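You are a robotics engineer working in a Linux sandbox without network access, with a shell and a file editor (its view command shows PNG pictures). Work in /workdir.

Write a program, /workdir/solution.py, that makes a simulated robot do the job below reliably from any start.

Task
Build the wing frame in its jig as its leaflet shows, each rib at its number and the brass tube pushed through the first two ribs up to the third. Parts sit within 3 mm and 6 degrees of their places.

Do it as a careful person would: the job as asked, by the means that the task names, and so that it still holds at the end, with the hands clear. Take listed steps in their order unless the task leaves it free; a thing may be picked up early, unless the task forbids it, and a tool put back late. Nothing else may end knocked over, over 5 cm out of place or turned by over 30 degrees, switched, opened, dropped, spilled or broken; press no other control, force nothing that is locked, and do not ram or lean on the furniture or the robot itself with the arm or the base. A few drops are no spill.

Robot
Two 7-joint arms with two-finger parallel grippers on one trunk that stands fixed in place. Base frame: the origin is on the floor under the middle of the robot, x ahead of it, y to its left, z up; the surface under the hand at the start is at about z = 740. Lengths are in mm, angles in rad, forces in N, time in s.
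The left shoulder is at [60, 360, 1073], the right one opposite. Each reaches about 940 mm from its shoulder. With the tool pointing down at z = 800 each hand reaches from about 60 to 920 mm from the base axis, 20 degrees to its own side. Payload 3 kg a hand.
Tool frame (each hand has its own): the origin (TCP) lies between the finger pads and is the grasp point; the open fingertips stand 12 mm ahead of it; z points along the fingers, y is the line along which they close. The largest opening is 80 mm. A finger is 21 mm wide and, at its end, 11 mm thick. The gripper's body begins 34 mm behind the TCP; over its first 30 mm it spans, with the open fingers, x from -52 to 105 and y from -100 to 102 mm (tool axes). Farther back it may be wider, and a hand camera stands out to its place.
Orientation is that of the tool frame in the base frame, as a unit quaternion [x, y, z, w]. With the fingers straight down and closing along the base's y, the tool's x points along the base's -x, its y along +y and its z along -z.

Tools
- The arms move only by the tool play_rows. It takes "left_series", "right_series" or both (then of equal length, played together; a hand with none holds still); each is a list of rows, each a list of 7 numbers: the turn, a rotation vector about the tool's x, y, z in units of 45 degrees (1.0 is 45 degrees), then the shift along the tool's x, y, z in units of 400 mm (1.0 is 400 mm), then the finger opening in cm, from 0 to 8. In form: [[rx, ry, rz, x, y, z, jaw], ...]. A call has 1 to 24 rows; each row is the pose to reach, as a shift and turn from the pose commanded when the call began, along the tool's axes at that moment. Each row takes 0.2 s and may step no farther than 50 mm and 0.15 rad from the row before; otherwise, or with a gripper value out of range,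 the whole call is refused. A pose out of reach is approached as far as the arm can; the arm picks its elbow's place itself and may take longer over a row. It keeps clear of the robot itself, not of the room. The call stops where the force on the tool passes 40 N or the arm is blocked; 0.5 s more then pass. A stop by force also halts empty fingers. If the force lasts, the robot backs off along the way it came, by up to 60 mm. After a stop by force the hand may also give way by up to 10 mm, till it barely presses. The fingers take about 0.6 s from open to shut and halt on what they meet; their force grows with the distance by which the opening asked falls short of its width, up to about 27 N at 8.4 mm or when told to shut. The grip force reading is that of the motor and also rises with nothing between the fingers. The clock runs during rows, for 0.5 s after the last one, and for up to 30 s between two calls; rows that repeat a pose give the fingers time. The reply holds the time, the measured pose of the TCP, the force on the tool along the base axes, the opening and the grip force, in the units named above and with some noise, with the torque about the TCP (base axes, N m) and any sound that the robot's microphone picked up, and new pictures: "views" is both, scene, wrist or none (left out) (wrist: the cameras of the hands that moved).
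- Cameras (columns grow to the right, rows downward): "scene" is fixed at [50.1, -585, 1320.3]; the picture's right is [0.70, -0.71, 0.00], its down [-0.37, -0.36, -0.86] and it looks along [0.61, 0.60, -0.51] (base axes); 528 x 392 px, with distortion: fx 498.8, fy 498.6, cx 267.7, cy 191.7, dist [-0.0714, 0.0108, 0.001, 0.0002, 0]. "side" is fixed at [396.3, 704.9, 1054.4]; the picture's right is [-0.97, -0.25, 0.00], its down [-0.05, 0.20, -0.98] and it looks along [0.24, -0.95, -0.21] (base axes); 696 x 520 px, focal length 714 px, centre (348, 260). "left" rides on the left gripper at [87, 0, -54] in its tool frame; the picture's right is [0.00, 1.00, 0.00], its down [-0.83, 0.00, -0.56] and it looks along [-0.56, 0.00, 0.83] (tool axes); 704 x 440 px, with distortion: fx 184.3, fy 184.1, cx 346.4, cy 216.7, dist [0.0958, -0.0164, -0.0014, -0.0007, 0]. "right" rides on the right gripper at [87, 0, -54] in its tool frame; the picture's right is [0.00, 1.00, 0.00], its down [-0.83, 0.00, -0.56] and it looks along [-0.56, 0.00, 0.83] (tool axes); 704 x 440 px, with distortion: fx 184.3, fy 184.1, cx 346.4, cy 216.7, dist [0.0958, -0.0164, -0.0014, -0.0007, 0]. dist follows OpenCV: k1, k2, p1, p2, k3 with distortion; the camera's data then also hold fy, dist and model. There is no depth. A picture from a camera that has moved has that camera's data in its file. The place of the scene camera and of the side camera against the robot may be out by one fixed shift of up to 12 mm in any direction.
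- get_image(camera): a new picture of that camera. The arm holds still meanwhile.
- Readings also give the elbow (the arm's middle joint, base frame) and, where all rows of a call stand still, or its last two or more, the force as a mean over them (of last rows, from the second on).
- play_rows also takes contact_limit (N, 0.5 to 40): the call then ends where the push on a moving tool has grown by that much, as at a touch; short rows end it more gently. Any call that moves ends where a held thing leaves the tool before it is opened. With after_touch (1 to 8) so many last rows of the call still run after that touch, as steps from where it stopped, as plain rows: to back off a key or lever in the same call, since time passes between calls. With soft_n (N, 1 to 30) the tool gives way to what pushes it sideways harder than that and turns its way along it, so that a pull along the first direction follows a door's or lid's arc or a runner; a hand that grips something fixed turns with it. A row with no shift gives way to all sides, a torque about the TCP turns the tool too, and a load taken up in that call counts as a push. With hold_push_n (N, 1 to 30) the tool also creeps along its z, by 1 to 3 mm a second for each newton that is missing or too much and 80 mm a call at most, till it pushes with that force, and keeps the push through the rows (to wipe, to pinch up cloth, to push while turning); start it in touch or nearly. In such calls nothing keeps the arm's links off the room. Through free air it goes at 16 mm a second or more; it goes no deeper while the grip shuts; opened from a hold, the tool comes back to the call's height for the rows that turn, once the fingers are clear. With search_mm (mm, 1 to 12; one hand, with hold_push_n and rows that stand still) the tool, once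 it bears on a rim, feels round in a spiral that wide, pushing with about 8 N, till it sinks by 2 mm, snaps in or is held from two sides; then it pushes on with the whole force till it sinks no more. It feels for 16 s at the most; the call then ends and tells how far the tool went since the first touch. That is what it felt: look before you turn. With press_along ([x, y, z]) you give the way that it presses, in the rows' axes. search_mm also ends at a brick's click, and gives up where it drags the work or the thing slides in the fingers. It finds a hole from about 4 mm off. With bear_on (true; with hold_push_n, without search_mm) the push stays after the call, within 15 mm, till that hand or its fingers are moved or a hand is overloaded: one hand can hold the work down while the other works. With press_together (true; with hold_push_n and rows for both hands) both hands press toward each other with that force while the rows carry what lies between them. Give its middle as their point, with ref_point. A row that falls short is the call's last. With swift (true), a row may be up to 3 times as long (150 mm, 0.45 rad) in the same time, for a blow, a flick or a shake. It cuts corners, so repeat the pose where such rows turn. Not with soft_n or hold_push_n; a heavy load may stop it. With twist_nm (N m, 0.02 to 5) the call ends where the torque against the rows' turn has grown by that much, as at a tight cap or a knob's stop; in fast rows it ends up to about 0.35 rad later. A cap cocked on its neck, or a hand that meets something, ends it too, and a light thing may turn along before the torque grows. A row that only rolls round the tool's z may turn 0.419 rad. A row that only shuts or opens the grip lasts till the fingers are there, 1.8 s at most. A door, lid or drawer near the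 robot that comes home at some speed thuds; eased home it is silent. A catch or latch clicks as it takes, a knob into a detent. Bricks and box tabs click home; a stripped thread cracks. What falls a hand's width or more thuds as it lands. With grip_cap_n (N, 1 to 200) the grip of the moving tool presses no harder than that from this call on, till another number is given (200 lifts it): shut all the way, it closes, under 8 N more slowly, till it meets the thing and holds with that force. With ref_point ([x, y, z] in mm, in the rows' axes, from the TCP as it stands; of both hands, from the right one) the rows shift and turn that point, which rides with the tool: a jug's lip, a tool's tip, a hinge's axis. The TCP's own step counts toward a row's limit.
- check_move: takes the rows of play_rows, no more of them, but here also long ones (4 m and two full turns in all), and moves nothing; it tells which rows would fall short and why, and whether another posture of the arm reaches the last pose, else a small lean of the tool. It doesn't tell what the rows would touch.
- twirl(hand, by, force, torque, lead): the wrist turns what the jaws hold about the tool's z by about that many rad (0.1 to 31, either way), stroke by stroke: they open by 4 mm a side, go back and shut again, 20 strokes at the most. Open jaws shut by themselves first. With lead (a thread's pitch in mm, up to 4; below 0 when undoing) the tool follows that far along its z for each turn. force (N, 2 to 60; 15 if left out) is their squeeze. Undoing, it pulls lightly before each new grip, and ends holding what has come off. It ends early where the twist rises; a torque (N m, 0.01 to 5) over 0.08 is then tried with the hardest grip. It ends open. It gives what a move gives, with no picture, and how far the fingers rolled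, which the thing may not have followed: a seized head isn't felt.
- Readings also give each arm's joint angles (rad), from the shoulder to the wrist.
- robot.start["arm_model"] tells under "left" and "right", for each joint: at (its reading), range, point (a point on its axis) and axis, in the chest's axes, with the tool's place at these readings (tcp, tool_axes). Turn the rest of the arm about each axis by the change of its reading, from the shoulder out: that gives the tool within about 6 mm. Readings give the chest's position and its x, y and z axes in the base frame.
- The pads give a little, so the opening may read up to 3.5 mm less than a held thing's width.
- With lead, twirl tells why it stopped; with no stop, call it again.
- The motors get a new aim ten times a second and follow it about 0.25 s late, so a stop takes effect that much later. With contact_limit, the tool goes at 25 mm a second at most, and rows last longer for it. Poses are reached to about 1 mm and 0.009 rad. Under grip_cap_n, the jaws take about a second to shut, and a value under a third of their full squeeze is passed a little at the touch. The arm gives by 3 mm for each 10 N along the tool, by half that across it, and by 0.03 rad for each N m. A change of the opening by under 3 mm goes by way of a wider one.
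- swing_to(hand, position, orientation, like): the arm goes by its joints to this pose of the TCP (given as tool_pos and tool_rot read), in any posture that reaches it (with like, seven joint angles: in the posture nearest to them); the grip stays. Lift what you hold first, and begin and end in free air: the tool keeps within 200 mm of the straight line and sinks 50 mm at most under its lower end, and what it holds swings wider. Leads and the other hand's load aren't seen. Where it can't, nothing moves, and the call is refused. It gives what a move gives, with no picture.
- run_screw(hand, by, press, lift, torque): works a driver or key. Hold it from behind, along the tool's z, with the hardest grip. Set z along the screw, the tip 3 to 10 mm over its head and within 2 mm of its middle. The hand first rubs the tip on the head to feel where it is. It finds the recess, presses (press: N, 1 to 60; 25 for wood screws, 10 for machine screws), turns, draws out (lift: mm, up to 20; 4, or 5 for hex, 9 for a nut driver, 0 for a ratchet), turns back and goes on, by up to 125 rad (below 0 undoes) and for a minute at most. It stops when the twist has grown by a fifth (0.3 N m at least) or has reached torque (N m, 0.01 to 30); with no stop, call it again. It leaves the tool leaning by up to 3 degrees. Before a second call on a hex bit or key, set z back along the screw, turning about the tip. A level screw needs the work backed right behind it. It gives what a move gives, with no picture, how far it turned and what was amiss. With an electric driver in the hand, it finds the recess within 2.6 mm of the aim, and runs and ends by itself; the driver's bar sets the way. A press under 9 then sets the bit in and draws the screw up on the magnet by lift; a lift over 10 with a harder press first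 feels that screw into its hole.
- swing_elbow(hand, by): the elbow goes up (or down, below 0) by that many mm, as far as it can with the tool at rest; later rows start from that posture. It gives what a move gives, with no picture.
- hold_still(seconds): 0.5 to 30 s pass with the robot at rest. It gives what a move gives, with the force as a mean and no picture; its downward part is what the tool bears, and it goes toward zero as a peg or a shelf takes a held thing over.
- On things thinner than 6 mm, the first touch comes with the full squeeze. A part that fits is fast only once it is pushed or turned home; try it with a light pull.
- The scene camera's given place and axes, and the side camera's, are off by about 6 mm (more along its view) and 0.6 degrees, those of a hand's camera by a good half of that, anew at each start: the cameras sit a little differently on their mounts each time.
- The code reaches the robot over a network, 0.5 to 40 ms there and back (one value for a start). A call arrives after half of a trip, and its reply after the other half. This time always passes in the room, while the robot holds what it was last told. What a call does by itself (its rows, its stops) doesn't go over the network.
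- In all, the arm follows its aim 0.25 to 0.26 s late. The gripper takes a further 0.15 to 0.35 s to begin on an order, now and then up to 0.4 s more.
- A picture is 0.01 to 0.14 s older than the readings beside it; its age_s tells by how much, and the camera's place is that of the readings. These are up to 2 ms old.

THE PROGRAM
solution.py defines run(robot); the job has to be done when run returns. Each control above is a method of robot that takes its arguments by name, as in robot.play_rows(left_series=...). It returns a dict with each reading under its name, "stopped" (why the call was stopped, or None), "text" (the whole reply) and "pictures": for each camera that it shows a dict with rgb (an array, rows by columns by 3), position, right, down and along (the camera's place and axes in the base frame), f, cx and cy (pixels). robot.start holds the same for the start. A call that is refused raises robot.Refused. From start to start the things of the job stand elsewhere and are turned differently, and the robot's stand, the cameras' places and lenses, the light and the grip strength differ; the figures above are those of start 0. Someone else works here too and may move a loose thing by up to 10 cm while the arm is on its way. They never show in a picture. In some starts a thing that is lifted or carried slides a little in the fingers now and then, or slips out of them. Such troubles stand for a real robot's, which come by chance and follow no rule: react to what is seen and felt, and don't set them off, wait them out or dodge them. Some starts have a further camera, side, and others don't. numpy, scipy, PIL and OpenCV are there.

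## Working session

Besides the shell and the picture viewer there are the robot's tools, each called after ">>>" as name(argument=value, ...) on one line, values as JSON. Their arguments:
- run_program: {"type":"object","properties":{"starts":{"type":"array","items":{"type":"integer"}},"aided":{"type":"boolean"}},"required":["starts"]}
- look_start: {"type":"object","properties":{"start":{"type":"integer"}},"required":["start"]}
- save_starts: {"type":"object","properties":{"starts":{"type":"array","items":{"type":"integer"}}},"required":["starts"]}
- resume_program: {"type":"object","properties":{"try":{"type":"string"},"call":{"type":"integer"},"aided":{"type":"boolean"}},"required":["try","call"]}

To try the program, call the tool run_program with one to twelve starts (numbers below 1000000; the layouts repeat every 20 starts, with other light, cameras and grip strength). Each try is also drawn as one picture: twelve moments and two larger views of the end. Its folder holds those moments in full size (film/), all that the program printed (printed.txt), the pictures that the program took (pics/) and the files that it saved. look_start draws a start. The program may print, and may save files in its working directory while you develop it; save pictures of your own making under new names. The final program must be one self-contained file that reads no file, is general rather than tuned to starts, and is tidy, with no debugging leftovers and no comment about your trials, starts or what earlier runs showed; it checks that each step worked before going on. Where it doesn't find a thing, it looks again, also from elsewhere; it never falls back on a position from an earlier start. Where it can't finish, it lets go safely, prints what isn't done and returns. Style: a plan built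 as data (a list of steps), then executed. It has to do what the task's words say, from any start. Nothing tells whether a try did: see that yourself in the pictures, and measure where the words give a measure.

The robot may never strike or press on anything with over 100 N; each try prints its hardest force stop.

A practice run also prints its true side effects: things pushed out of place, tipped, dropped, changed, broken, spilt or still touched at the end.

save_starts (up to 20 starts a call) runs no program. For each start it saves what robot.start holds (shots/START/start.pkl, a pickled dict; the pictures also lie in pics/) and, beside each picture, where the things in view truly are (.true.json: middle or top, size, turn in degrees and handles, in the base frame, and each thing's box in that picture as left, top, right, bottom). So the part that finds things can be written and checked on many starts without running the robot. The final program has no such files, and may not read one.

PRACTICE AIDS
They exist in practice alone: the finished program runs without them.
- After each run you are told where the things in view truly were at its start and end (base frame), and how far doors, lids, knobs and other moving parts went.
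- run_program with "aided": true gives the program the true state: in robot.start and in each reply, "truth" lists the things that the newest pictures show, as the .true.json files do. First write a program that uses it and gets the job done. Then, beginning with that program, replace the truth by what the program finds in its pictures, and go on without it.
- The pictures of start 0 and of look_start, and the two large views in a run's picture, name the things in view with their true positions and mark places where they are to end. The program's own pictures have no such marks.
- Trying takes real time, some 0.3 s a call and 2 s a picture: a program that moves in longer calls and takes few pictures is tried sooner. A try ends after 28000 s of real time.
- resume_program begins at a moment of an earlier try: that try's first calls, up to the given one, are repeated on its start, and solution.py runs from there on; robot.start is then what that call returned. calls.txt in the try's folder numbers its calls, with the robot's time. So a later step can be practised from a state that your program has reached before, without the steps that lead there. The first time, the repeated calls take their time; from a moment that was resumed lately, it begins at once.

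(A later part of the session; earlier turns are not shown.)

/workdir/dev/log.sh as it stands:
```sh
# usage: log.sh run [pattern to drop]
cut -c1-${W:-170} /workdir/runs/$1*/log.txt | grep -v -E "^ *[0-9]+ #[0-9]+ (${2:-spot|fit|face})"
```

>>> run_program(starts=[41,32,5,36,33,34], aided=true)

```text
start 41: the program ran to its end; ended at 707 s after 370 calls; force stops 0; side effects: none; picture: runs/027_start41/film.png
truly, at the start (base frame, mm): wing jig middle [639.0, -70.0, 763.0], turned -90.0 degrees; first rib middle [638.0, 231.0, 762.0], turned -8.0 degrees; second rib middle [733.0, 216.0, 762.0], turned -8.0 degrees; third rib middle [574.0, 236.0, 762.0], turned -8.0 degrees; fourth rib middle [669.0, 221.0, 762.0], turned -8.0 degrees; fifth rib middle [542.0, 237.0, 762.0], turned -8.0 degrees; sixth rib middle [700.0, 212.0, 762.0], turned -8.0 degrees; seventh rib middle [605.0, 224.0, 762.0], turned -8.0 degrees; spruce spar middle [800.0, -70.0, 761.0], turned -90.0 degrees; spruce spar middle [823.0, -70.0, 761.0], turned -90.0 degrees; balsa leading edge middle [846.0, -70.0, 763.0], turned -90.0 degrees; balsa trailing edge middle [873.0, -70.0, 761.0], turned -90.0 degrees; brass joiner tube middle [755.0, -15.0, 744.0], turned 91.0 degrees; balsa tip block middle [823.0, 250.0, 750.0], turned 17.0 degrees; rib holder middle [636.0, 216.0, 749.0], turned -8.0 degrees; brass nose weight middle [580.0, -370.0, 752.0], turned -90.0 degrees
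truly, at the end (base frame, mm): wing jig middle [639.0, -70.0, 763.0], turned -90.0 degrees; first rib middle [638.0, 231.0, 762.0], turned -8.0 degrees; second rib middle [733.0, 216.0, 762.0], turned -8.0 degrees; third rib middle [574.0, 236.0, 762.0], turned -8.0 degrees; fourth rib middle [669.0, 221.0, 762.0], turned -8.0 degrees; fifth rib middle [542.0, 237.0, 762.0], turned -8.0 degrees; sixth rib middle [700.0, 212.0, 762.0], turned -8.0 degrees; seventh rib middle [605.0, 224.0, 762.0], turned -8.0 degrees; spruce spar middle [791.0, -70.0, 761.0], turned -90.0 degrees; spruce spar middle [605.0, -54.0, 770.0], turned -90.0 degrees; balsa leading edge middle [571.0, -55.0, 772.0], turned -87.0 degrees; balsa trailing edge middle [873.0, -70.0, 761.0], turned -90.0 degrees; brass joiner tube middle [755.0, -15.0, 744.0], turned 91.0 degrees; balsa tip block middle [626.0, -215.0, 777.0], turned -88.0 degrees; brown mailer right inner wall middle [475.0, 506.0, 741.0], turned to -0.0 degrees (shut 90.0, open 0.0); brown mailer right wall top middle [475.0, 538.0, 741.0], turned to -0.0 degrees (shut 90.0, open 0.0)
truly, parts that move: brown mailer right inner wall turns from 90 (shut) to 0 (open) degrees: -0 at the start, -0 to -0 on the way, -0 at the end; brown mailer right wall top turns from 90 (shut) to 0 (open) degrees: -0 at the start, -0 to -0 on the way, -0 at the end
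set the tip block on its pins: the fingers missed the tip block
lay the trailing edge: there is no room to grip the trailing edge
lay the trailing edge: there is no room to grip the trailing edge
lay the trailing edge: there is no room to grip the trailing edge
lay the trailing edge: there is no room to grip the trailing edge
UNDONE 11

start 32: the program ran to its end; ended at 535 s after 251 calls; force stops 0; side effects: none; picture: runs/027_start32/film.png
truly, at the start (base frame, mm): wing jig middle [639.0, -220.0, 763.0], turned -90.0 degrees; first rib middle [673.0, 96.0, 762.0], turned -16.0 degrees; second rib middle [765.0, 68.0, 762.0], turned -16.0 degrees; third rib middle [611.0, 109.0, 762.0], turned -16.0 degrees; fourth rib middle [703.0, 81.0, 762.0], turned -16.0 degrees; fifth rib middle [579.0, 114.0, 762.0], turned -16.0 degrees; sixth rib middle [732.0, 69.0, 762.0], turned -16.0 degrees; seventh rib middle [639.0, 93.0, 762.0], turned -16.0 degrees; spruce spar middle [788.0, -202.0, 761.0], turned -92.0 degrees; spruce spar middle [811.0, -203.0, 761.0], turned -92.0 degrees; balsa leading edge middle [834.0, -204.0, 763.0], turned -92.0 degrees; balsa trailing edge middle [861.0, -204.0, 761.0], turned -92.0 degrees; brass joiner tube middle [765.0, -202.0, 762.0], turned -92.0 degrees; balsa tip block middle [852.0, 85.0, 750.0], turned -3.0 degrees; brass nose weight middle [580.0, -520.0, 752.0], turned -90.0 degrees; yellow flight battery middle [655.0, -520.0, 752.0], turned -86.0 degrees
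truly, at the end (base frame, mm): wing jig middle [639.0, -220.0, 763.0], turned -90.0 degrees; first rib middle [673.0, 96.0, 762.0], turned -16.0 degrees; second rib middle [765.0, 68.0, 762.0], turned -16.0 degrees; third rib middle [611.0, 109.0, 762.0], turned -16.0 degrees; fourth rib middle [703.0, 81.0, 762.0], turned -16.0 degrees; fifth rib middle [579.0, 114.0, 762.0], turned -16.0 degrees; sixth rib middle [732.0, 69.0, 762.0], turned -16.0 degrees; seventh rib middle [639.0, 93.0, 762.0], turned -16.0 degrees; spruce spar middle [788.0, -202.0, 761.0], turned -92.0 degrees; spruce spar middle [811.0, -203.0, 761.0], turned -92.0 degrees; balsa leading edge middle [834.0, -204.0, 763.0], turned -92.0 degrees; balsa trailing edge middle [861.0, -204.0, 761.0], turned -92.0 degrees; brass joiner tube middle [765.0, -202.0, 762.0], turned -92.0 degrees; balsa tip block middle [812.0, 191.0, 750.0], turned 0.0 degrees; brown mailer right front ear middle [396.0, 430.0, 741.0], turned to -0.0 degrees (shut 90.0, open 0.0); brown mailer right outer wall middle [475.0, 420.0, 741.0], turned to -0.0 degrees (shut 90.0, open 0.0)
truly, parts that move: brown mailer right front ear turns from 90 (shut) to 0 (open) degrees: -0 at the start, -0 to -0 on the way, -0 at the end; brown mailer right outer wall turns from 90 (shut) to 0 (open) degrees: -0 at the start, -0 to -0 on the way, -0 at the end
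set the tip block on its pins: the tip block is not where it was
set the tip block on its pins: the tip block is not where it was
set the tip block on its pins: the tip block is not where it was
set the tip block on its pins: the tip block is not where it was
UNDONE 14

start 5: the program ran to its end; ended at 1253 s after 804 calls; force stops 0; side effects: none; picture: runs/027_start5/film.png
truly, at the start (base frame, mm): wing jig middle [589.0, -120.0, 763.0], turned -90.0 degrees; first rib middle [618.0, 172.0, 762.0], turned -1.0 degrees; second rib middle [714.0, 168.0, 762.0], turned -1.0 degrees; third rib middle [554.0, 170.0, 762.0], turned -1.0 degrees; fourth rib middle [650.0, 166.0, 762.0], turned -1.0 degrees; fifth rib middle [522.0, 166.0, 762.0], turned -1.0 degrees; sixth rib middle [682.0, 161.0, 762.0], turned -1.0 degrees; seventh rib middle [586.0, 161.0, 762.0], turned -1.0 degrees; spruce spar middle [744.0, -133.0, 761.0], turned -88.0 degrees; spruce spar middle [767.0, -132.0, 761.0], turned -88.0 degrees; balsa leading edge middle [790.0, -132.0, 763.0], turned -88.0 degrees; balsa trailing edge middle [817.0, -130.0, 761.0], turned -88.0 degrees; brass joiner tube middle [721.0, -134.0, 762.0], turned -88.0 degrees; balsa tip block middle [788.0, 216.0, 750.0], turned -2.0 degrees; yellow flight battery middle [605.0, -420.0, 752.0], turned -86.0 degrees; brass nose weight middle [530.0, -420.0, 752.0], turned -90.0 degrees
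truly, at the end (base frame, mm): wing jig middle [589.0, -120.0, 763.0], turned -90.0 degrees; first rib middle [585.0, 40.0, 777.0], turned -90.0 degrees; second rib middle [583.0, -4.0, 777.0], turned -90.0 degrees; third rib middle [581.0, -48.0, 777.0], turned -90.0 degrees; fourth rib middle [579.0, -92.0, 777.0], turned -90.0 degrees; fifth rib middle [577.0, -136.0, 777.0], turned -90.0 degrees; sixth rib middle [575.0, -180.0, 777.0], turned -90.0 degrees; seventh rib middle [573.0, -224.0, 777.0], turned -90.0 degrees; spruce spar middle [555.0, -103.0, 784.0], turned -90.0 degrees; spruce spar middle [555.0, -103.0, 770.0], turned -90.0 degrees; balsa leading edge middle [521.0, -102.0, 772.0], turned -87.0 degrees; balsa trailing edge middle [641.0, -103.0, 770.0], turned -98.0 degrees; brass joiner tube middle [577.0, 5.0, 775.0], turned -90.0 degrees; balsa tip block middle [576.0, -266.0, 777.0], turned -90.0 degrees; brass nose weight middle [530.0, -420.0, 752.0], turned -90.0 degrees; green outer wing middle [530.0, -563.0, 763.0], turned -90.0 degrees
truly, parts that move: brown mailer right inner wall turns from 90 (shut) to 0 (open) degrees: -0 at the start, -0 to -0 on the way, -0 at the end; brown mailer right wall top turns from 90 (shut) to 0 (open) degrees: -0 at the start, -0 to -0 on the way, -0 at the end
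UNDONE 0

start 36: the program ran to its end; ended at 1378 s after 860 calls; force stops 0; side effects: none; picture: runs/027_start36/film.png
truly, at the start (base frame, mm): wing jig middle [639.0, -220.0, 763.0], turned -90.0 degrees; first rib middle [675.0, 54.0, 762.0], turned -1.0 degrees; second rib middle [771.0, 51.0, 762.0], turned -1.0 degrees; third rib middle [611.0, 51.0, 762.0], turned -1.0 degrees; fourth rib middle [707.0, 47.0, 762.0], turned -1.0 degrees; fifth rib middle [579.0, 47.0, 762.0], turned -1.0 degrees; sixth rib middle [739.0, 43.0, 762.0], turned -1.0 degrees; seventh rib middle [643.0, 42.0, 762.0], turned -1.0 degrees; spruce spar middle [800.0, -220.0, 761.0], turned -90.0 degrees; spruce spar middle [823.0, -220.0, 761.0], turned -90.0 degrees; balsa leading edge middle [846.0, -220.0, 763.0], turned -90.0 degrees; balsa trailing edge middle [873.0, -220.0, 761.0], turned -90.0 degrees; brass joiner tube middle [755.0, -282.0, 744.0], turned 86.0 degrees; balsa tip block middle [842.0, 1.0, 750.0], turned -10.0 degrees; brass nose weight middle [580.0, -520.0, 752.0], turned -90.0 degrees; yellow flight battery middle [655.0, -520.0, 752.0], turned -86.0 degrees
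truly, at the end (base frame, mm): wing jig middle [639.0, -220.0, 763.0], turned -90.0 degrees; first rib middle [635.0, -59.0, 777.0], turned -90.0 degrees; second rib middle [633.0, -104.0, 777.0], turned -90.0 degrees; third rib middle [631.0, -147.0, 777.0], turned -90.0 degrees; fourth rib middle [629.0, -192.0, 777.0], turned -90.0 degrees; fifth rib middle [627.0, -236.0, 777.0], turned -90.0 degrees; sixth rib middle [626.0, -280.0, 777.0], turned -90.0 degrees; seventh rib middle [624.0, -324.0, 777.0], turned -90.0 degrees; spruce spar middle [605.0, -204.0, 784.0], turned -90.0 degrees; spruce spar middle [605.0, -203.0, 770.0], turned -90.0 degrees; balsa leading edge middle [570.0, -202.0, 772.0], turned -87.0 degrees; balsa trailing edge middle [690.0, -203.0, 770.0], turned -98.0 degrees; brass joiner tube middle [755.0, -282.0, 744.0], turned 86.0 degrees; balsa tip block middle [626.0, -366.0, 777.0], turned -90.0 degrees; brown mailer right front ear middle [396.0, 430.0, 741.0], turned to -0.0 degrees (shut 90.0, open 0.0); brown mailer right outer wall middle [475.0, 420.0, 741.0], turned to -0.0 degrees (shut 90.0, open 0.0)
truly, parts that move: brown mailer right front ear turns from 90 (shut) to 0 (open) degrees: -0 at the start, -0 to -0 on the way, -0 at the end; brown mailer right outer wall turns from 90 (shut) to 0 (open) degrees: -0 at the start, -0 to -0 on the way, -0 at the end; brown mailer right inner wall turns from 90 (shut) to 0 (open) degrees: -0 at the start, -0 to -0 on the way, -0 at the end; brown mailer right wall top turns from 90 (shut) to 0 (open) degrees: -0 at the start, -0 to -0 on the way, -0 at the end
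find the jig and the parts: the pictures of the jig do not agree
stand rib 5 at its number: there is no room to grip the rib 5
push the tube through ribs 1 and 2 up to rib 3: there is no room to grip the tube
push the tube through ribs 1 and 2 up to rib 3: there is no room to grip the tube
push the tube through ribs 1 and 2 up to rib 3: there is no room to grip the tube
push the tube through ribs 1 and 2 up to rib 3: there is no room to grip the tube
UNDONE 2

start 33: the program ran to its end; ended at 1248 s after 811 calls; force stops 0; side effects: none; picture: runs/027_start33/film.png
truly, at the start (base frame, mm): wing jig middle [589.0, -170.0, 763.0], turned -90.0 degrees; first rib middle [620.0, 157.0, 762.0], turned 0.0 degrees; second rib middle [716.0, 155.0, 762.0], turned 0.0 degrees; third rib middle [556.0, 152.0, 762.0], turned 0.0 degrees; fourth rib middle [652.0, 151.0, 762.0], turned 0.0 degrees; fifth rib middle [524.0, 148.0, 762.0], turned 0.0 degrees; sixth rib middle [684.0, 147.0, 762.0], turned 0.0 degrees; seventh rib middle [588.0, 144.0, 762.0], turned 0.0 degrees; spruce spar middle [750.0, -170.0, 761.0], turned -90.0 degrees; spruce spar middle [773.0, -170.0, 761.0], turned -90.0 degrees; balsa leading edge middle [796.0, -170.0, 763.0], turned -90.0 degrees; balsa trailing edge middle [823.0, -170.0, 761.0], turned -90.0 degrees; brass joiner tube middle [714.0, -96.0, 754.0], turned -104.0 degrees; balsa tip block middle [770.0, 46.0, 750.0], turned -5.0 degrees; rib holder middle [620.0, 142.0, 749.0], turned 0.0 degrees; blue spares carton middle [560.0, 367.0, 748.0], turned -84.0 degrees
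truly, at the end (base frame, mm): wing jig middle [589.0, -170.0, 763.0], turned -90.0 degrees; first rib middle [586.0, -10.0, 777.0], turned -90.0 degrees; second rib middle [584.0, -54.0, 777.0], turned -90.0 degrees; third rib middle [581.0, -98.0, 777.0], turned -90.0 degrees; fourth rib middle [579.0, -142.0, 777.0], turned -90.0 degrees; fifth rib middle [577.0, -186.0, 777.0], turned -90.0 degrees; sixth rib middle [575.0, -230.0, 777.0], turned -90.0 degrees; seventh rib middle [573.0, -274.0, 777.0], turned -90.0 degrees; spruce spar middle [555.0, -154.0, 784.0], turned -90.0 degrees; spruce spar middle [555.0, -153.0, 770.0], turned -90.0 degrees; balsa leading edge middle [521.0, -152.0, 772.0], turned -87.0 degrees; balsa trailing edge middle [641.0, -153.0, 770.0], turned -98.0 degrees; brass joiner tube middle [578.0, -46.0, 775.0], turned -90.0 degrees; balsa tip block middle [575.0, -316.0, 777.0], turned -90.0 degrees; brown mailer right outer wall middle [425.0, 470.0, 741.0], turned to -0.0 degrees (shut 90.0, open 0.0); brown mailer right wall top middle [425.0, 438.0, 741.0], turned to -0.0 degrees (shut 90.0, open 0.0)
truly, parts that move: brown mailer right outer wall turns from 90 (shut) to 0 (open) degrees: -0 at the start, -0 to -0 on the way, -0 at the end; brown mailer right wall top turns from 90 (shut) to 0 (open) degrees: -0 at the start, -0 to -0 on the way, -0 at the end; brown mailer right inner wall turns from 90 (shut) to 0 (open) degrees: -0 at the start, -0 to -0 on the way, -0 at the end
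UNDONE 0

start 34: the program ran to its end; ended at 1518 s after 913 calls; force stops 0; side effects: none; picture: runs/027_start34/film.png
truly, at the start (base frame, mm): wing jig middle [639.0, -120.0, 763.0], turned -90.0 degrees; first rib middle [638.0, 204.0, 762.0], turned 20.0 degrees; second rib middle [729.0, 235.0, 762.0], turned 20.0 degrees; third rib middle [580.0, 179.0, 762.0], turned 20.0 degrees; fourth rib middle [671.0, 210.0, 762.0], turned 20.0 degrees; fifth rib middle [551.0, 165.0, 762.0], turned 20.0 degrees; sixth rib middle [702.0, 217.0, 762.0], turned 20.0 degrees; seventh rib middle [612.0, 182.0, 762.0], turned 20.0 degrees; spruce spar middle [797.0, -122.0, 761.0], turned -91.0 degrees; spruce spar middle [820.0, -122.0, 761.0], turned -91.0 degrees; balsa leading edge middle [843.0, -123.0, 763.0], turned -91.0 degrees; balsa trailing edge middle [870.0, -123.0, 761.0], turned -91.0 degrees; brass joiner tube middle [774.0, -122.0, 762.0], turned -91.0 degrees; balsa tip block middle [830.0, 137.0, 750.0], turned 13.0 degrees; brass nose weight middle [580.0, -420.0, 752.0], turned -90.0 degrees; rib holder middle [643.0, 190.0, 749.0], turned 20.0 degrees
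truly, at the end (base frame, mm): wing jig middle [639.0, -120.0, 763.0], turned -90.0 degrees; first rib middle [635.0, 40.0, 777.0], turned -90.0 degrees; second rib middle [633.0, -4.0, 777.0], turned -90.0 degrees; third rib middle [631.0, -48.0, 777.0], turned -90.0 degrees; fourth rib middle [629.0, -92.0, 777.0], turned -90.0 degrees; fifth rib middle [627.0, -136.0, 777.0], turned -90.0 degrees; sixth rib middle [625.0, -179.0, 777.0], turned -90.0 degrees; seventh rib middle [623.0, -224.0, 777.0], turned -90.0 degrees; spruce spar middle [605.0, -104.0, 784.0], turned -90.0 degrees; spruce spar middle [605.0, -103.0, 770.0], turned -90.0 degrees; balsa leading edge middle [571.0, -102.0, 772.0], turned -87.0 degrees; balsa trailing edge middle [691.0, -103.0, 770.0], turned -98.0 degrees; brass joiner tube middle [627.0, 5.0, 775.0], turned -90.0 degrees; balsa tip block middle [626.0, -266.0, 777.0], turned -89.0 degrees; brown mailer right inner wall middle [475.0, 456.0, 741.0], turned to -0.0 degrees (shut 90.0, open 0.0); brown mailer right outer wall middle [475.0, 520.0, 741.0], turned to -0.0 degrees (shut 90.0, open 0.0)
truly, parts that move: brown mailer right inner wall turns from 90 (shut) to 0 (open) degrees: -0 at the start, -0 to -0 on the way, -0 at the end; brown mailer right wall top turns from 90 (shut) to 0 (open) degrees: -0 at the start, -0 to -0 on the way, -0 at the end; brown mailer right outer wall turns from 90 (shut) to 0 (open) degrees: -0 at the start, -0 to -0 on the way, -0 at the end
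set the tip block on its pins: the left hand stopped in row 6 (left hand): the held thing left the tool; the commanded pose is now the measured one
lay the trailing edge: there is no room to grip the trailing edge
lay the trailing edge: there is no room to grip the trailing edge
UNDONE 0
```

```bash
cd /workdir; W=150 sh dev/log.sh 027_start41 'spot|fit|face|STATE|ribs|press ' | head -120
```

```text
   3 #0 STEP find the jig and the parts 0
  66 #41 mount right [0.96 -1.36 0.30 | 0.22 0.15 0.05]
  69 #41 mount left [-1.01 -0.65 -1.27 | -0.27 0.01 -0.22]
  96 #50 found trailing edge 0.99 [871.92 -69.91 758.15 | -0.00 0.00 89.95]
  97 #50 found leading edge 0.99 [845.16 -70.01 758.15 | 0.00 -0.00 89.96]
  98 #50 found lower spar 0.98 [822.54 -69.83 758.07 | 0.00 -0.00 89.94]
  98 #50 found upper spar 0.99 [799.53 -69.75 758.01 | 0.00 -0.00 89.93]
  99 #50 found rib 1 0.82 [632.98 201.38 752.01 | 0.00 -0.00 81.64]
 100 #50 found rib 2 0.97 [728.91 187.59 751.96 | -0.00 0.00 81.85]
 100 #50 found rib 3 0.92 [569.86 210.49 752.11 | 0.00 0.00 81.72]
 101 #50 found rib 4 0.90 [664.90 196.75 752.24 | 0.00 -0.00 81.63]
 101 #50 found rib 5 0.90 [538.18 215.09 752.10 | 0.00 0.00 81.68]
 102 #50 found rib 6 0.94 [697.00 192.17 752.12 | -0.00 0.00 81.76]
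 103 #50 found rib 7 0.82 [601.42 206.04 752.00 | 0.00 0.00 81.84]
 108 #50 found tip block 0.98 [822.78 249.66 739.65 | -0.00 0.00 107.30]
 110 #50 found tube 0.97 [754.26 -14.65 744.14 | 0.01 0.31 91.27]
 111 #50 STEP set the tip block on its pins 0
 116 #50 route tip block 16.74 Lf x-3 z18.0 l-8 r5 o44 c17 None
 128 #56 route tip block 16.83 Lf x-3 z18.0 l-8 r5 o44 c17 None
 131 #58 last look tip block 0.95 102 [-0.04 -0.20 -0.08 | -0.00 -0.00 0.08]
 140 #74 gripped tip block 0.00 (-0.23 0.08 -0.02) (0.00 -0.14 -0.05)
 142 #76 SETBACK the fingers missed the tip block 
 148 #81 T-moved tip block (823.00 250.00 750.00 17.00 0.00) (836.00 166.00 750.00 19.00 0.00)
 184 #101 found trailing edge 0.99 [871.96 -69.92 758.06 | -0.00 -0.00 89.93]
 185 #101 found leading edge 0.98 [845.02 -69.81 758.14 | 0.00 -0.00 89.94]
 185 #101 found lower spar 0.96 [822.50 -69.84 758.04 | 0.00 -0.00 89.93]
 186 #101 found upper spar 0.98 [799.43 -69.80 757.91 | -0.00 -0.00 89.94]
 186 #101 found rib 1 0.92 [633.24 201.43 752.30 | 0.01 -0.00 81.81]
 187 #101 found rib 2 0.98 [728.62 187.64 752.05 | 0.00 0.00 81.85]
 187 #101 found rib 3 0.86 [569.68 210.63 752.25 | 0.00 -0.00 81.81]
 187 #101 found rib 4 0.95 [665.39 196.80 752.09 | -0.00 0.00 81.87]
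 188 #101 found rib 5 0.87 [538.31 215.16 752.28 | -0.00 0.00 82.12]
 188 #101 found rib 6 0.97 [697.11 192.11 752.05 | 0.00 0.00 81.86]
 189 #101 found rib 7 0.83 [601.30 206.06 752.11 | 0.00 -0.00 81.78]
 191 #101 found tip block 0.98 [836.19 165.23 739.69 | 0.00 -0.00 109.35]
 192 #101 found tube 0.98 [754.40 -14.93 743.78 | 0.00 -0.06 91.33]
 192 #101 STEP set the tip block on its pins 1
 197 #101 route tip block 23.53 Lf x-3 z15.0 l-8 r0 o42 c10 drag:L y-14 l10 by(-52 30)
 214 #107 route tip block 23.53 Lf x-3 z15.0 l-8 r0 o42 c10 drag:L y-14 l10 by(-52 30)
 217 #109 last look tip block 0.95 104 [0.49 0.18 -0.14 | 0.00 0.00 0.06]
 219 #111 shove down True (-0.44 -0.14 0.31) (-0.60 0.20 -0.30)
 219 #111 drag (0.00 0.00 0.00) (-0.60 0.20 -0.30)
 221 #112 drag (-6.90 3.50 0.10) (0.50 -0.80 4.30)
 222 #113 drag (-15.10 9.30 0.10) (0.80 -0.90 2.40)
 223 #114 drag (-22.90 12.30 0.00) (1.30 -0.30 2.40)
 224 #115 drag (-29.40 17.40 0.00) (0.90 -0.90 2.80)
 225 #116 drag (-37.40 21.80 0.20) (-0.60 -0.50 3.20)
 226 #117 drag (-43.90 25.50 0.40) (0.80 -0.80 2.50)
 228 #118 shoved (-52.74 30.06 0.51) (-51.96 30.00 0.00) (0.10 -0.20 1.40)
 233 #119 route tip block 9.73 Lf x-3 z15.0 l-8 r0 o42 c10 None
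 236 #121 T-moved tip block (836.00 166.00 750.00 19.00 0.00) (785.00 198.00 750.00 19.00 0.00)
 243 #125 route tip block 9.73 Lf x-3 z15.0 l-8 r0 o42 c10 None
 246 #127 last look tip block 0.95 96 [-0.77 0.16 -0.05 | -0.00 -0.00 0.07]
 254 #137 gripped tip block 29.70 (0.26 0.28 0.14) (-0.11 -0.04 -0.15)
 263 #142 T-held tip block (0.08 -0.16 0.56) (-90.00 0.00)
 263 #142 HOLD tip block 0.70 -0.03 29.70
 272 #153 poke 0 0 16 [0.08 0.85 -0.28 | -0.09 -0.29 0.11] (-0.54 0.14 4.45)
 277 #157 T-moved tip block (624.00 -215.00 809.00 -90.00 0.00) (626.00 -215.00 777.00 -90.00 0.00)
 280 #159 PLACED tip block 0.98 [-0.33 0.41 0.18 | -0.67 -0.90 0.13] (0.34 0.52 1.00)
 280 #159 STEP lay the lower spar 0
 282 #159 route lower spar 24.20 R x-56 z9.5 l0 r6 o11 c24 None
 300 #171 route lower spar 23.91 R x-56 z9.5 l0 r9 o11 c24 None
 302 #173 last look lower spar 0.95 103 [0.10 0.37 -0.05 | -0.00 -0.00 0.08]
 311 #189 gripped lower spar 7.30 (0.05 0.29 0.46) (0.02 0.08 -0.01)
 316 #193 T-held lower spar (0.52 0.40 0.68) (-90.00 5.00)
 317 #193 HOLD lower spar 0.92 0.32 7.30
 325 #203 poke 0 0 8 [0.03 -0.40 -1.02 | 0.16 0.01 -0.06] (0.29 -0.13 3.87)
 328 #207 slid True [-147.89 0.57 -1.67 | 0.25 -5.09 -0.06] (2.49 -0.19 -0.16)
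 331 #208 levelled [-1.30 0.15 -0.82 | 0.00 -0.15 0.03] (2.60 -1.10 0.90)
 332 #209 pressed [-1.22 0.06 -1.00 | 0.08 -0.06 0.03] (-0.33 0.51 4.67)
 336 #213 T-moved lower spar (605.00 -50.00 811.00 -90.00 5.00) (605.00 -54.00 770.00 -90.00 0.00)
 344 #220 PLACED lower spar 0.98 [-1.17 0.48 0.78 | -0.07 -0.14 -0.00] (1.17 0.50 1.14)
 344 #220 STEP lay the leading edge 0
 346 #220 route leading edge 26.80 R x-56 z9.5 l0 r9 o15 c16 rake:R y-0 l20 by(-22 0)
 358 #229 route leading edge 26.84 R x-56 z9.5 l0 r9 o15 c16 rake:R y-0 l20 by(-22 0)
 361 #231 last look leading edge 0.95 87 [-0.50 0.39 0.15 | -0.00 -0.00 0.08]
 363 #233 shove down False (0.13 0.18 0.22) (0.40 -0.40 1.00)
 366 #235 shoved (-22.17 -0.12 -0.08) (-22.00 0.00 0.00) (0.30 0.30 -0.50)
 368 #236 route leading edge 16.19 R x-56 z9.5 l0 r9 o15 c16 None
 372 #238 T-moved leading edge (846.00 -70.00 763.00 -90.00 0.00) (826.00 -69.00 763.00 -90.00 0.00)
 382 #247 route leading edge 16.20 R x-56 z9.5 l0 r9 o15 c16 None
 385 #250 last look leading edge 0.96 121 [0.12 -0.20 0.17 | 0.00 -0.00 -0.06]
 388 #254 gripped leading edge 7.00 (-0.18 -0.13 -0.25) (0.09 -0.14 0.08)
 394 #258 T-held leading edge (-0.01 -0.24 0.97) (-87.00 2.00)
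 395 #258 HOLD leading edge 0.92 0.40 7.00
 399 #262 poke 0 0 9 [-0.57 -0.27 -1.17 | -0.07 0.18 0.11] (0.10 0.27 4.64)
 402 #266 slid True [-149.38 -0.53 -2.24 | -0.00 -2.20 0.27] (2.50 0.05 0.05)
 404 #267 levelled [-2.57 -0.22 -0.43 | 0.05 -0.25 0.19] (1.09 -0.04 3.00)
 405 #268 pressed [-2.47 -0.23 -0.43 | 0.05 -0.25 0.19] (1.14 0.41 4.28)
 409 #272 T-moved leading edge (570.00 -50.00 809.00 -87.00 2.00) (571.00 -55.00 772.00 -87.00 0.00)
 416 #279 PLACED leading edge 0.98 [-1.46 0.38 0.47 | 0.95 -0.02 0.04] (1.46 0.47 0.51)
 416 #279 STEP lay the trailing edge 0
 421 #283 last look upper spar 0.96 134 [-0.35 -0.07 -0.68 | -0.00 0.00 0.11]
 426 #291 shove down False (-0.50 -0.47 -1.11) (0.60 -0.80 -0.10)
 427 #294 shoved (-10.90 -0.27 -0.11) (-11.00 0.04 -0.00) (0.40 -0.30 0.20)
 433 #295 SETBACK there is no room to grip the trailing edge 
 438 #299 T-moved upper spar (800.00 -70.00 761.00 -90.00 0.00) (791.00 -70.00 761.00 -90.00 0.00)
 469 #317 found trailing edge 0.98 [872.23 -69.93 757.96 | -0.00 -0.00 89.92]
 469 #317 found upper spar 0.97 [790.18 -69.46 758.39 | 0.00 0.01 89.66]
 469 #317 found rib 1 0.82 [633.02 201.57 752.15 | 0.01 -0.00 81.55]
 470 #317 found rib 2 0.94 [728.71 187.73 752.41 | 0.01 0.00 81.76]
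 470 #317 found rib 3 0.92 [569.87 210.58 752.20 | 0.00 0.00 81.62]
 470 #317 found rib 4 0.87 [664.56 197.09 752.10 | 0.00 0.00 81.46]
 471 #317 found rib 5 0.94 [538.05 215.16 751.95 | 0.00 0.00 81.64]
 471 #317 found rib 6 0.94 [696.65 192.52 752.17 | 0.00 0.00 81.58]
 471 #317 found rib 7 0.83 [601.42 205.94 752.08 | 0.00 0.00 81.65]
 472 #317 found tube 0.96 [753.96 -14.90 745.17 | 0.02 1.28 91.20]
 472 #317 STEP lay the trailing edge 1
 475 #317 SETBACK there is no room to grip the trailing edge 
 516 #342 found trailing edge 0.99 [871.93 -69.74 757.92 | -0.00 -0.00 89.94]
 517 #342 found upper spar 0.98 [789.77 -69.48 758.24 | -0.00 0.01 89.64]
 517 #342 found rib 1 0.93 [633.69 201.38 752.19 | 0.01 -0.00 81.84]
 518 #342 found rib 2 0.98 [728.47 187.59 752.35 | 0.01 0.00 81.88]
 518 #342 found rib 3 0.90 [569.52 210.65 752.47 | 0.00 -0.00 81.60]
 519 #342 found rib 4 0.97 [665.39 196.58 752.16 | 0.00 0.00 81.79]
 519 #342 found rib 5 0.77 [537.64 215.26 752.07 | 0.00 0.00 81.55]
 520 #342 found rib 6 0.98 [696.93 192.10 752.08 | 0.00 0.00 81.81]
 520 #342 found rib 7 0.95 [601.49 205.87 752.19 | 0.01 0.00 81.62]
 521 #342 found tube 0.98 [753.73 -14.84 744.77 | -0.03 -1.71 92.18]
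 522 #342 STEP lay the trailing edge 2
```

```bash
cd /workdir; W=150 sh dev/log.sh 027_start32 'face|STATE|ribs|press ' | grep -E "block|SETBACK|STEP|SHORT" | head -70
```

```text
   3 #0 STEP find the jig and the parts 0
  92 #49 spot tip block 0.88 [853.00 84.50 740.00 | 0.00 0.00 88.00]
  93 #49 fit tip block 6 0.97 [852.46 84.72 740.03 | 0.00 0.00 86.73]
  93 #49 fit tip block 6 0.37 [852.40 86.11 740.02 | -0.00 0.00 -93.66]
  93 #49 found tip block 0.97 [852.46 84.72 740.03 | 0.00 0.00 86.73]
  96 #49 STEP set the tip block on its pins 0
 100 #49 route tip block 41.15 L x-3 z15.0 l8 r0 o42 c25 REST drag:L y-20 l20 by(-42 73)
 110 #55 fit tip block 3 0.98 [852.44 84.14 739.97 | 0.00 -0.00 86.67]
 114 #55 route tip block 41.13 L x-3 z15.0 l8 r0 o42 c25 REST drag:L y-20 l20 by(-42 73)
 118 #57 last look tip block 0.94 104 [0.56 0.46 -0.10 | 0.00 0.00 0.11]
 137 #74 route tip block 25.62 L x-3 z15.0 l8 r0 o42 c26 REST None
 141 #77 T-moved tip block (852.00 85.00 750.00 -3.00 0.00) (809.00 157.00 750.00 -3.00 0.00)
 145 #81 fit tip block 3 0.95 [809.33 156.37 740.36 | -0.00 0.00 87.05]
 150 #81 route tip block 34.41 L x-3 z15.0 l8 r0 o42 c20 REST drag:L y-16 l-0 by(0 72)
 154 #83 last look tip block 0.94 86 [0.55 0.86 -0.17 | 0.00 -0.00 0.11]
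 172 #93 route tip block 23.43 L x-3 z15.0 l8 r0 o42 c23 REST None
 181 #99 fit tip block 3 0.29 [812.28 184.44 740.49 | 0.00 0.00 88.24]
 181 #99 spot tip block 0.23 [811.75 173.19 740.36 | -0.00 0.00 91.05]
 182 #99 fit tip block 3 0.49 [811.58 162.88 740.62 | 0.00 0.00 88.66]
 182 #99 SETBACK the tip block is not where it was 
 223 #121 spot tip block 0.88 [812.50 159.50 740.00 | 0.00 0.00 92.00]
 224 #121 fit tip block 6 0.98 [811.51 158.30 740.16 | -0.00 -0.00 88.87]
 224 #121 fit tip block 6 0.39 [811.55 161.51 740.01 | -0.00 0.00 -90.94]
 224 #121 fit tip block 6 0.98 [811.25 158.24 740.54 | 0.00 0.00 88.80]
 224 #121 found tip block 0.98 [811.51 158.30 740.16 | -0.00 -0.00 88.87]
 226 #121 STEP set the tip block on its pins 1
 228 #121 route tip block 37.83 L x-3 z15.0 l8 r0 o42 c21 REST drag:L y-16 l0 by(0 96)
 242 #129 fit tip block 3 0.96 [811.56 157.79 739.68 | 0.00 0.00 88.81]
 245 #129 route tip block 37.81 L x-3 z15.0 l8 r0 o42 c21 REST drag:L y-16 l-0 by(0 96)
 248 #131 last look tip block 0.94 94 [0.13 0.46 0.06 | 0.00 -0.00 -0.01]
 269 #147 route tip block 24.33 L x-3 z15.0 l8 r0 o42 c24 REST None
 274 #149 T-moved tip block (809.00 157.00 750.00 -3.00 0.00) (813.00 192.00 750.00 0.00 0.00)
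 279 #153 fit tip block 3 0.30 [813.80 217.26 739.90 | 0.00 0.00 88.38]
 279 #153 spot tip block 0.25 [818.87 205.84 739.68 | 0.00 0.00 100.81]
 279 #153 fit tip block 3 0.08 [817.32 205.11 739.61 | 0.00 0.00 98.51]
 279 #153 SETBACK the tip block is not where it was 
 295 #168 SHORT [705.00 79.56 917.34 | 180.00 -22.00 90.00] [704.80 96.00 915.50 | -179.88 -21.78 89.81] 59.82 time: 352.7 (2.85 -1.46 -1.56 1.30 -1.6
 301 #170 SHORT [672.11 90.91 835.32 | 180.00 -15.00 164.29] [704.00 97.50 913.60 | -179.93 -21.45 93.53] 76.13 time: 357.6 (2.86 -1.44 -1.58 1.28 -1.
 302 #172 SHORT [739.50 71.96 835.32 | 180.00 -15.00 164.29] [704.00 98.10 912.10 | -179.90 -21.46 94.27] 6.68 time: 358.6 (2.86 -1.45 -1.58 1.28 -1.6
 316 #173 spot tip block 0.85 [814.00 192.50 740.00 | 0.00 0.00 92.00]
 316 #173 fit tip block 5 0.95 [812.91 191.51 739.82 | 0.00 0.00 89.56]
 316 #173 fit tip block 5 0.44 [812.68 192.83 739.99 | 0.00 0.00 -90.77]
 316 #173 fit tip block 5 0.95 [813.06 191.73 739.51 | 0.00 0.00 89.71]
 316 #173 found tip block 0.95 [812.91 191.51 739.82 | 0.00 0.00 89.56]
 318 #173 STEP set the tip block on its pins 2
 323 #173 route tip block 34.24 L x-3 z15.0 l8 r0 o42 c19 REST drag:L y-13 l0 by(0 72)
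 330 #175 SHORT [753.04 208.77 827.61 | 180.00 8.00 -90.44] [751.30 207.10 832.50 | 179.84 6.33 -98.78] 4.51 time: 385.4 (2.84 -0.95 -2.43 1.47 -0.81 
 332 #177 SHORT [813.03 208.32 827.60 | 180.00 8.00 -90.44] [759.40 208.70 831.90 | 179.87 6.33 -98.29] 8.19 time: 386.3 (2.85 -0.98 -2.43 1.43 -0.81 
 333 #179 SHORT [703.04 209.15 877.61 | 180.00 8.00 -90.44] [755.30 209.50 837.10 | 179.69 5.74 -97.81] 0.94 time: 387.3 (2.84 -0.96 -2.42 1.45 -0.80 
 334 #180 fit tip block 3 0.96 [813.41 191.15 739.59 | 0.01 0.00 89.43]
 339 #180 route tip block 34.11 L x-3 z15.0 l8 r0 o42 c19 REST drag:L y-13 l0 by(0 72)
 343 #182 last look tip block 0.93 94 [0.28 0.73 0.02 | 0.00 0.00 0.28]
 357 #194 route tip block 23.66 L x-3 z15.0 l8 r0 o42 c24 REST None
 360 #195 SHORT [753.28 232.02 827.38 | 179.99 8.00 -90.57] [757.30 232.70 828.10 | 179.60 7.29 -96.28] 12.43 time: 422.8 (2.85 -0.94 -2.48 1.46 -0.78
 362 #197 SHORT [813.27 231.42 827.38 | 179.99 8.00 -90.57] [779.70 233.90 828.30 | 179.38 6.79 -94.91] 15.52 time: 423.9 (2.86 -1.03 -2.45 1.32 -0.80
 363 #199 SHORT [703.28 232.51 877.39 | 179.99 8.00 -90.57] [764.60 235.50 838.30 | 179.35 6.55 -94.34] 9.43 time: 425.1 (2.85 -0.95 -2.48 1.42 -0.75 
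 364 #200 fit tip block 3 0.38 [813.61 211.66 739.55 | 0.01 0.00 89.36]
 365 #200 spot tip block 0.33 [820.61 202.62 739.59 | 0.01 0.00 101.43]
 365 #200 fit tip block 3 0.09 [817.74 199.26 739.57 | 0.01 0.00 96.36]
 365 #200 SETBACK the tip block is not where it was 
 393 #221 SHORT [739.41 71.91 835.32 | 180.00 -15.00 164.37] [703.80 82.10 834.60 | 179.95 -14.86 164.35] 6.75 time: 469.1 (2.86 -1.59 -1.59 1.14 -1.4
 405 #222 spot tip block 0.83 [812.50 192.50 740.00 | 0.00 0.00 92.00]
 405 #222 fit tip block 6 0.97 [812.95 191.58 740.06 | 0.00 0.00 89.67]
 405 #222 fit tip block 6 0.36 [813.06 194.64 740.03 | -0.00 0.00 -90.60]
 405 #222 fit tip block 6 0.98 [813.24 191.72 739.68 | 0.01 0.00 89.82]
 405 #222 found tip block 0.98 [813.24 191.72 739.68 | 0.01 0.00 89.82]
 407 #222 STEP set the tip block on its pins 3
 411 #222 route tip block 34.52 L x-3 z15.0 l8 r0 o42 c20 REST drag:L y-13 l0 by(0 72)
 417 #223 SHORT [752.46 206.58 827.59 | 179.99 7.61 -91.96] [749.60 200.20 828.70 | 179.57 5.33 -99.12] 9.86 time: 490.5 (2.85 -0.96 -2.43 1.47 -0.80 
 418 #225 SHORT [813.29 208.52 827.46 | 179.99 8.00 -90.18] [758.50 202.70 828.80 | 179.60 5.34 -98.63] 7.25 time: 491.4 (2.86 -0.99 -2.43 1.42 -0.80 
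```

```bash
cd /workdir; W=220 sh dev/log.sh 027_start32 'face|STATE|ribs|press |spot|fit|found' | sed -n 3,75p; ls runs/027_start32/pics | tr '\n' ' ' | cut -c1-1500
```

```text
  58 #42 mount left [-2.59 -3.05 1.89 | -0.48 0.18 0.19]
  96 #49 STEP set the tip block on its pins 0
 100 #49 route tip block 41.15 L x-3 z15.0 l8 r0 o42 c25 REST drag:L y-20 l20 by(-42 73)
 114 #55 route tip block 41.13 L x-3 z15.0 l8 r0 o42 c25 REST drag:L y-20 l20 by(-42 73)
 118 #57 last look tip block 0.94 104 [0.56 0.46 -0.10 | 0.00 0.00 0.11]
 121 #63 shove down True (-0.15 -0.07 -0.62) (-0.70 -0.70 1.10)
 121 #63 drag (0.00 0.00 0.00) (-0.70 -0.70 1.10)
 123 #64 drag (-4.00 5.80 -0.10) (1.30 -1.30 2.90)
 124 #65 drag (-9.00 14.30 -0.10) (0.00 -1.50 3.10)
 125 #66 drag (-12.10 22.50 0.00) (0.40 -0.90 3.90)
 126 #67 drag (-16.70 28.90 0.10) (-1.10 -1.20 4.10)
 127 #68 drag (-21.80 37.10 -0.20) (0.10 -1.70 2.90)
 128 #69 drag (-24.90 43.90 0.00) (-0.30 -1.60 3.00)
 129 #70 drag (-29.10 50.20 0.10) (0.20 -1.20 3.70)
 130 #71 drag (-34.10 58.80 0.00) (-0.90 -0.10 3.80)
 131 #72 drag (-37.20 65.30 0.30) (-0.30 0.10 2.90)
 133 #73 shoved (-43.55 72.13 -0.52) (-42.00 72.75 0.00) (0.90 -0.70 2.80)
 137 #74 route tip block 25.62 L x-3 z15.0 l8 r0 o42 c26 REST None
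 141 #77 T-moved tip block (852.00 85.00 750.00 -3.00 0.00) (809.00 157.00 750.00 -3.00 0.00)
 150 #81 route tip block 34.41 L x-3 z15.0 l8 r0 o42 c20 REST drag:L y-16 l-0 by(0 72)
 154 #83 last look tip block 0.94 86 [0.55 0.86 -0.17 | 0.00 -0.00 0.11]
 158 #88 shove down True (0.58 -0.18 0.59) (-0.60 -0.30 0.00)
 158 #88 drag (0.00 0.00 0.00) (-0.60 -0.30 0.00)
 160 #89 drag (0.10 6.10 -0.30) (0.80 -2.60 2.50)
 162 #90 drag (0.20 17.50 -0.60) (-0.70 -1.00 2.70)
 164 #91 drag (-0.40 24.50 -2.20) (-0.10 -0.80 -0.30)
 166 #92 drag (0.40 31.00 -4.50) (-0.20 -1.20 1.70)
 166 #92 shoved (0.98 30.82 -3.91) (0.00 72.00 0.00) (-0.20 -1.20 1.70)
 172 #93 route tip block 23.43 L x-3 z15.0 l8 r0 o42 c23 REST None
 182 #99 SETBACK the tip block is not where it was 
 226 #121 STEP set the tip block on its pins 1
 228 #121 route tip block 37.83 L x-3 z15.0 l8 r0 o42 c21 REST drag:L y-16 l0 by(0 96)
 245 #129 route tip block 37.81 L x-3 z15.0 l8 r0 o42 c21 REST drag:L y-16 l-0 by(0 96)
 248 #131 last look tip block 0.94 94 [0.13 0.46 0.06 | 0.00 -0.00 -0.01]
 253 #139 shove down True (-0.09 0.75 1.37) (0.60 1.50 0.00)
 253 #139 drag (0.00 0.00 0.00) (0.60 1.50 0.00)
 255 #140 drag (-0.80 8.90 -0.30) (-0.60 -1.30 3.30)
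 256 #141 drag (0.40 17.60 -0.20) (0.20 -1.90 2.60)
 257 #142 drag (-0.40 26.80 -0.30) (0.60 -0.80 2.70)
 258 #143 drag (0.00 34.70 -0.20) (-1.10 -1.50 3.40)
 260 #144 drag (0.40 42.80 -0.50) (-0.60 -2.20 3.00)
 261 #145 drag (-0.60 52.90 -1.80) (1.40 -0.80 1.40)
 262 #146 drag (-0.10 61.30 -4.30) (-0.60 -0.50 2.40)
 262 #146 shoved (-0.19 62.05 -2.93) (0.00 96.00 0.00) (-0.60 -0.50 2.40)
 269 #147 route tip block 24.33 L x-3 z15.0 l8 r0 o42 c24 REST None
 274 #149 T-moved tip block (809.00 157.00 750.00 -3.00 0.00) (813.00 192.00 750.00 0.00 0.00)
 279 #153 SETBACK the tip block is not where it was 
 295 #168 SHORT [705.00 79.56 917.34 | 180.00 -22.00 90.00] [704.80 96.00 915.50 | -179.88 -21.78 89.81] 59.82 time: 352.7 (2.85 -1.46 -1.56 1.30 -1.67 1.93 -0.60)
 301 #170 SHORT [672.11 90.91 835.32 | 180.00 -15.00 164.29] [704.00 97.50 913.60 | -179.93 -21.45 93.53] 76.13 time: 357.6 (2.86 -1.44 -1.58 1.28 -1.64 1.93 -0.55)
 302 #172 SHORT [739.50 71.96 835.32 | 180.00 -15.00 164.29] [704.00 98.10 912.10 | -179.90 -21.46 94.27] 6.68 time: 358.6 (2.86 -1.45 -1.58 1.28 -1.63 1.93 -0.53)
 318 #173 STEP set the tip block on its pins 2
 323 #173 route tip block 34.24 L x-3 z15.0 l8 r0 o42 c19 REST drag:L y-13 l0 by(0 72)
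 330 #175 SHORT [753.04 208.77 827.61 | 180.00 8.00 -90.44] [751.30 207.10 832.50 | 179.84 6.33 -98.78] 4.51 time: 385.4 (2.84 -0.95 -2.43 1.47 -0.81 1.03 2.08)
 332 #177 SHORT [813.03 208.32 827.60 | 180.00 8.00 -90.44] [759.40 208.70 831.90 | 179.87 6.33 -98.29] 8.19 time: 386.3 (2.85 -0.98 -2.43 1.43 -0.81 1.05 2.07)
 333 #179 SHORT [703.04 209.15 877.61 | 180.00 8.00 -90.44] [755.30 209.50 837.10 | 179.69 5.74 -97.81] 0.94 time: 387.3 (2.84 -0.96 -2.42 1.45 -0.80 1.05 2.08)
 339 #180 route tip block 34.11 L x-3 z15.0 l8 r0 o42 c19 REST drag:L y-13 l0 by(0 72)
 343 #182 last look tip block 0.93 94 [0.28 0.73 0.02 | 0.00 0.00 0.28]
 348 #190 shove down True (-0.13 0.07 1.36) (0.10 -0.50 0.10)
 348 #190 drag (0.00 0.00 0.00) (0.10 -0.50 0.10)
 349 #191 drag (-0.20 7.00 -0.30) (-1.10 -1.30 2.90)
 350 #192 drag (0.30 16.20 -0.90) (0.20 -1.90 1.90)
 351 #193 drag (-0.20 25.40 -3.00) (0.60 0.30 0.30)
 351 #193 shoved (-0.33 25.47 -1.64) (0.00 72.00 0.00) (0.60 0.30 0.30)
 357 #194 route tip block 23.66 L x-3 z15.0 l8 r0 o42 c24 REST None
 360 #195 SHORT [753.28 232.02 827.38 | 179.99 8.00 -90.57] [757.30 232.70 828.10 | 179.60 7.29 -96.28] 12.43 time: 422.8 (2.85 -0.94 -2.48 1.46 -0.78 1.02 2.08)
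 362 #197 SHORT [813.27 231.42 827.38 | 179.99 8.00 -90.57] [779.70 233.90 828.30 | 179.38 6.79 -94.91] 15.52 time: 423.9 (2.86 -1.03 -2.45 1.32 -0.80 1.10 2.06)
 363 #199 SHORT [703.28 232.51 877.39 | 179.99 8.00 -90.57] [764.60 235.50 838.30 | 179.35 6.55 -94.34] 9.43 time: 425.1 (2.85 -0.95 -2.48 1.42 -0.75 1.05 2.08)
 365 #200 SETBACK the tip block is not where it was 
 393 #221 SHORT [739.41 71.91 835.32 | 180.00 -15.00 164.37] [703.80 82.10 834.60 | 179.95 -14.86 164.35] 6.75 time: 469.1 (2.86 -1.59 -1.59 1.14 -1.44 1.76 0.59)
 407 #222 STEP set the tip block on its pins 3
 411 #222 route tip block 34.52 L x-3 z15.0 l8 r0 o42 c20 REST drag:L y-13 l0 by(0 72)
 417 #223 SHORT [752.46 206.58 827.59 | 179.99 7.61 -91.96] [749.60 200.20 828.70 | 179.57 5.33 -99.12] 9.86 time: 490.5 (2.85 -0.96 -2.43 1.47 -0.80 1.03 2.08)
 418 #225 SHORT [813.29 208.52 827.46 | 179.99 8.00 -90.18] [758.50 202.70 828.80 | 179.60 5.34 -98.63] 7.25 time: 491.4 (2.86 -0.99 -2.43 1.42 -0.80 1.04 2.06)
000_left.json 000_left.png 000_right.json 000_right.png 000_scene.json 000_scene.png 000_side.json 000_side.png 007_right.json 007_right.png 009_right.json 009_right.png 011_right.json 011_right.png 019_left.json 019_left.png 021_left.json 021_left.png 023_left.json 023_left.png 029_left.json 029_left.png 032_left.json 032_left.png 036_left.json 036_left.png 044_right.json 044_right.png 046_right.json 046_right.png 049_right.json 049_right.png 051_right.json 051_right.png 055_right.json 055_right.png 062_left.json 062_left.png 065_left.json 065_left.png 068_left.json 068_left.png 070_left.json 070_left.png 072_left.json 072_left.png 075_left.json 075_left.png 099_left.json 099_left.png 101_left.json 101_left.png 103_left.json 103_left.png 106_left.json 106_left.png 120_left.json 120_left.png 122_left.json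 122_left.png 124_left.json 124_left.png 130_right.json 130_right.png 132_right.json 132_right.png 134_right.json 134_right.png 140_left.json 140_left.png 142_left.json 142_left.png 144_left.json 144_left.png 147_left.json 147_left.png 149_left.json 149_left.png 153_left.json 153_left.png 156_left.json 156_left.png 158_left.json 158_left.png 161_left.json 161_left.png 181_left.json 181_left.png 183_left.json 183_left.png 185_left.json 185_left.png 190_right.json 190_right.png 193_right.json 193_right.png 195_right.json 195_right.png 200_left.json 200_left.png 202_left.json 202_left.png 205_left.json 205_left.png 207_left.json 207_left.png 211_left.json 211_left.png 213_left.j
```

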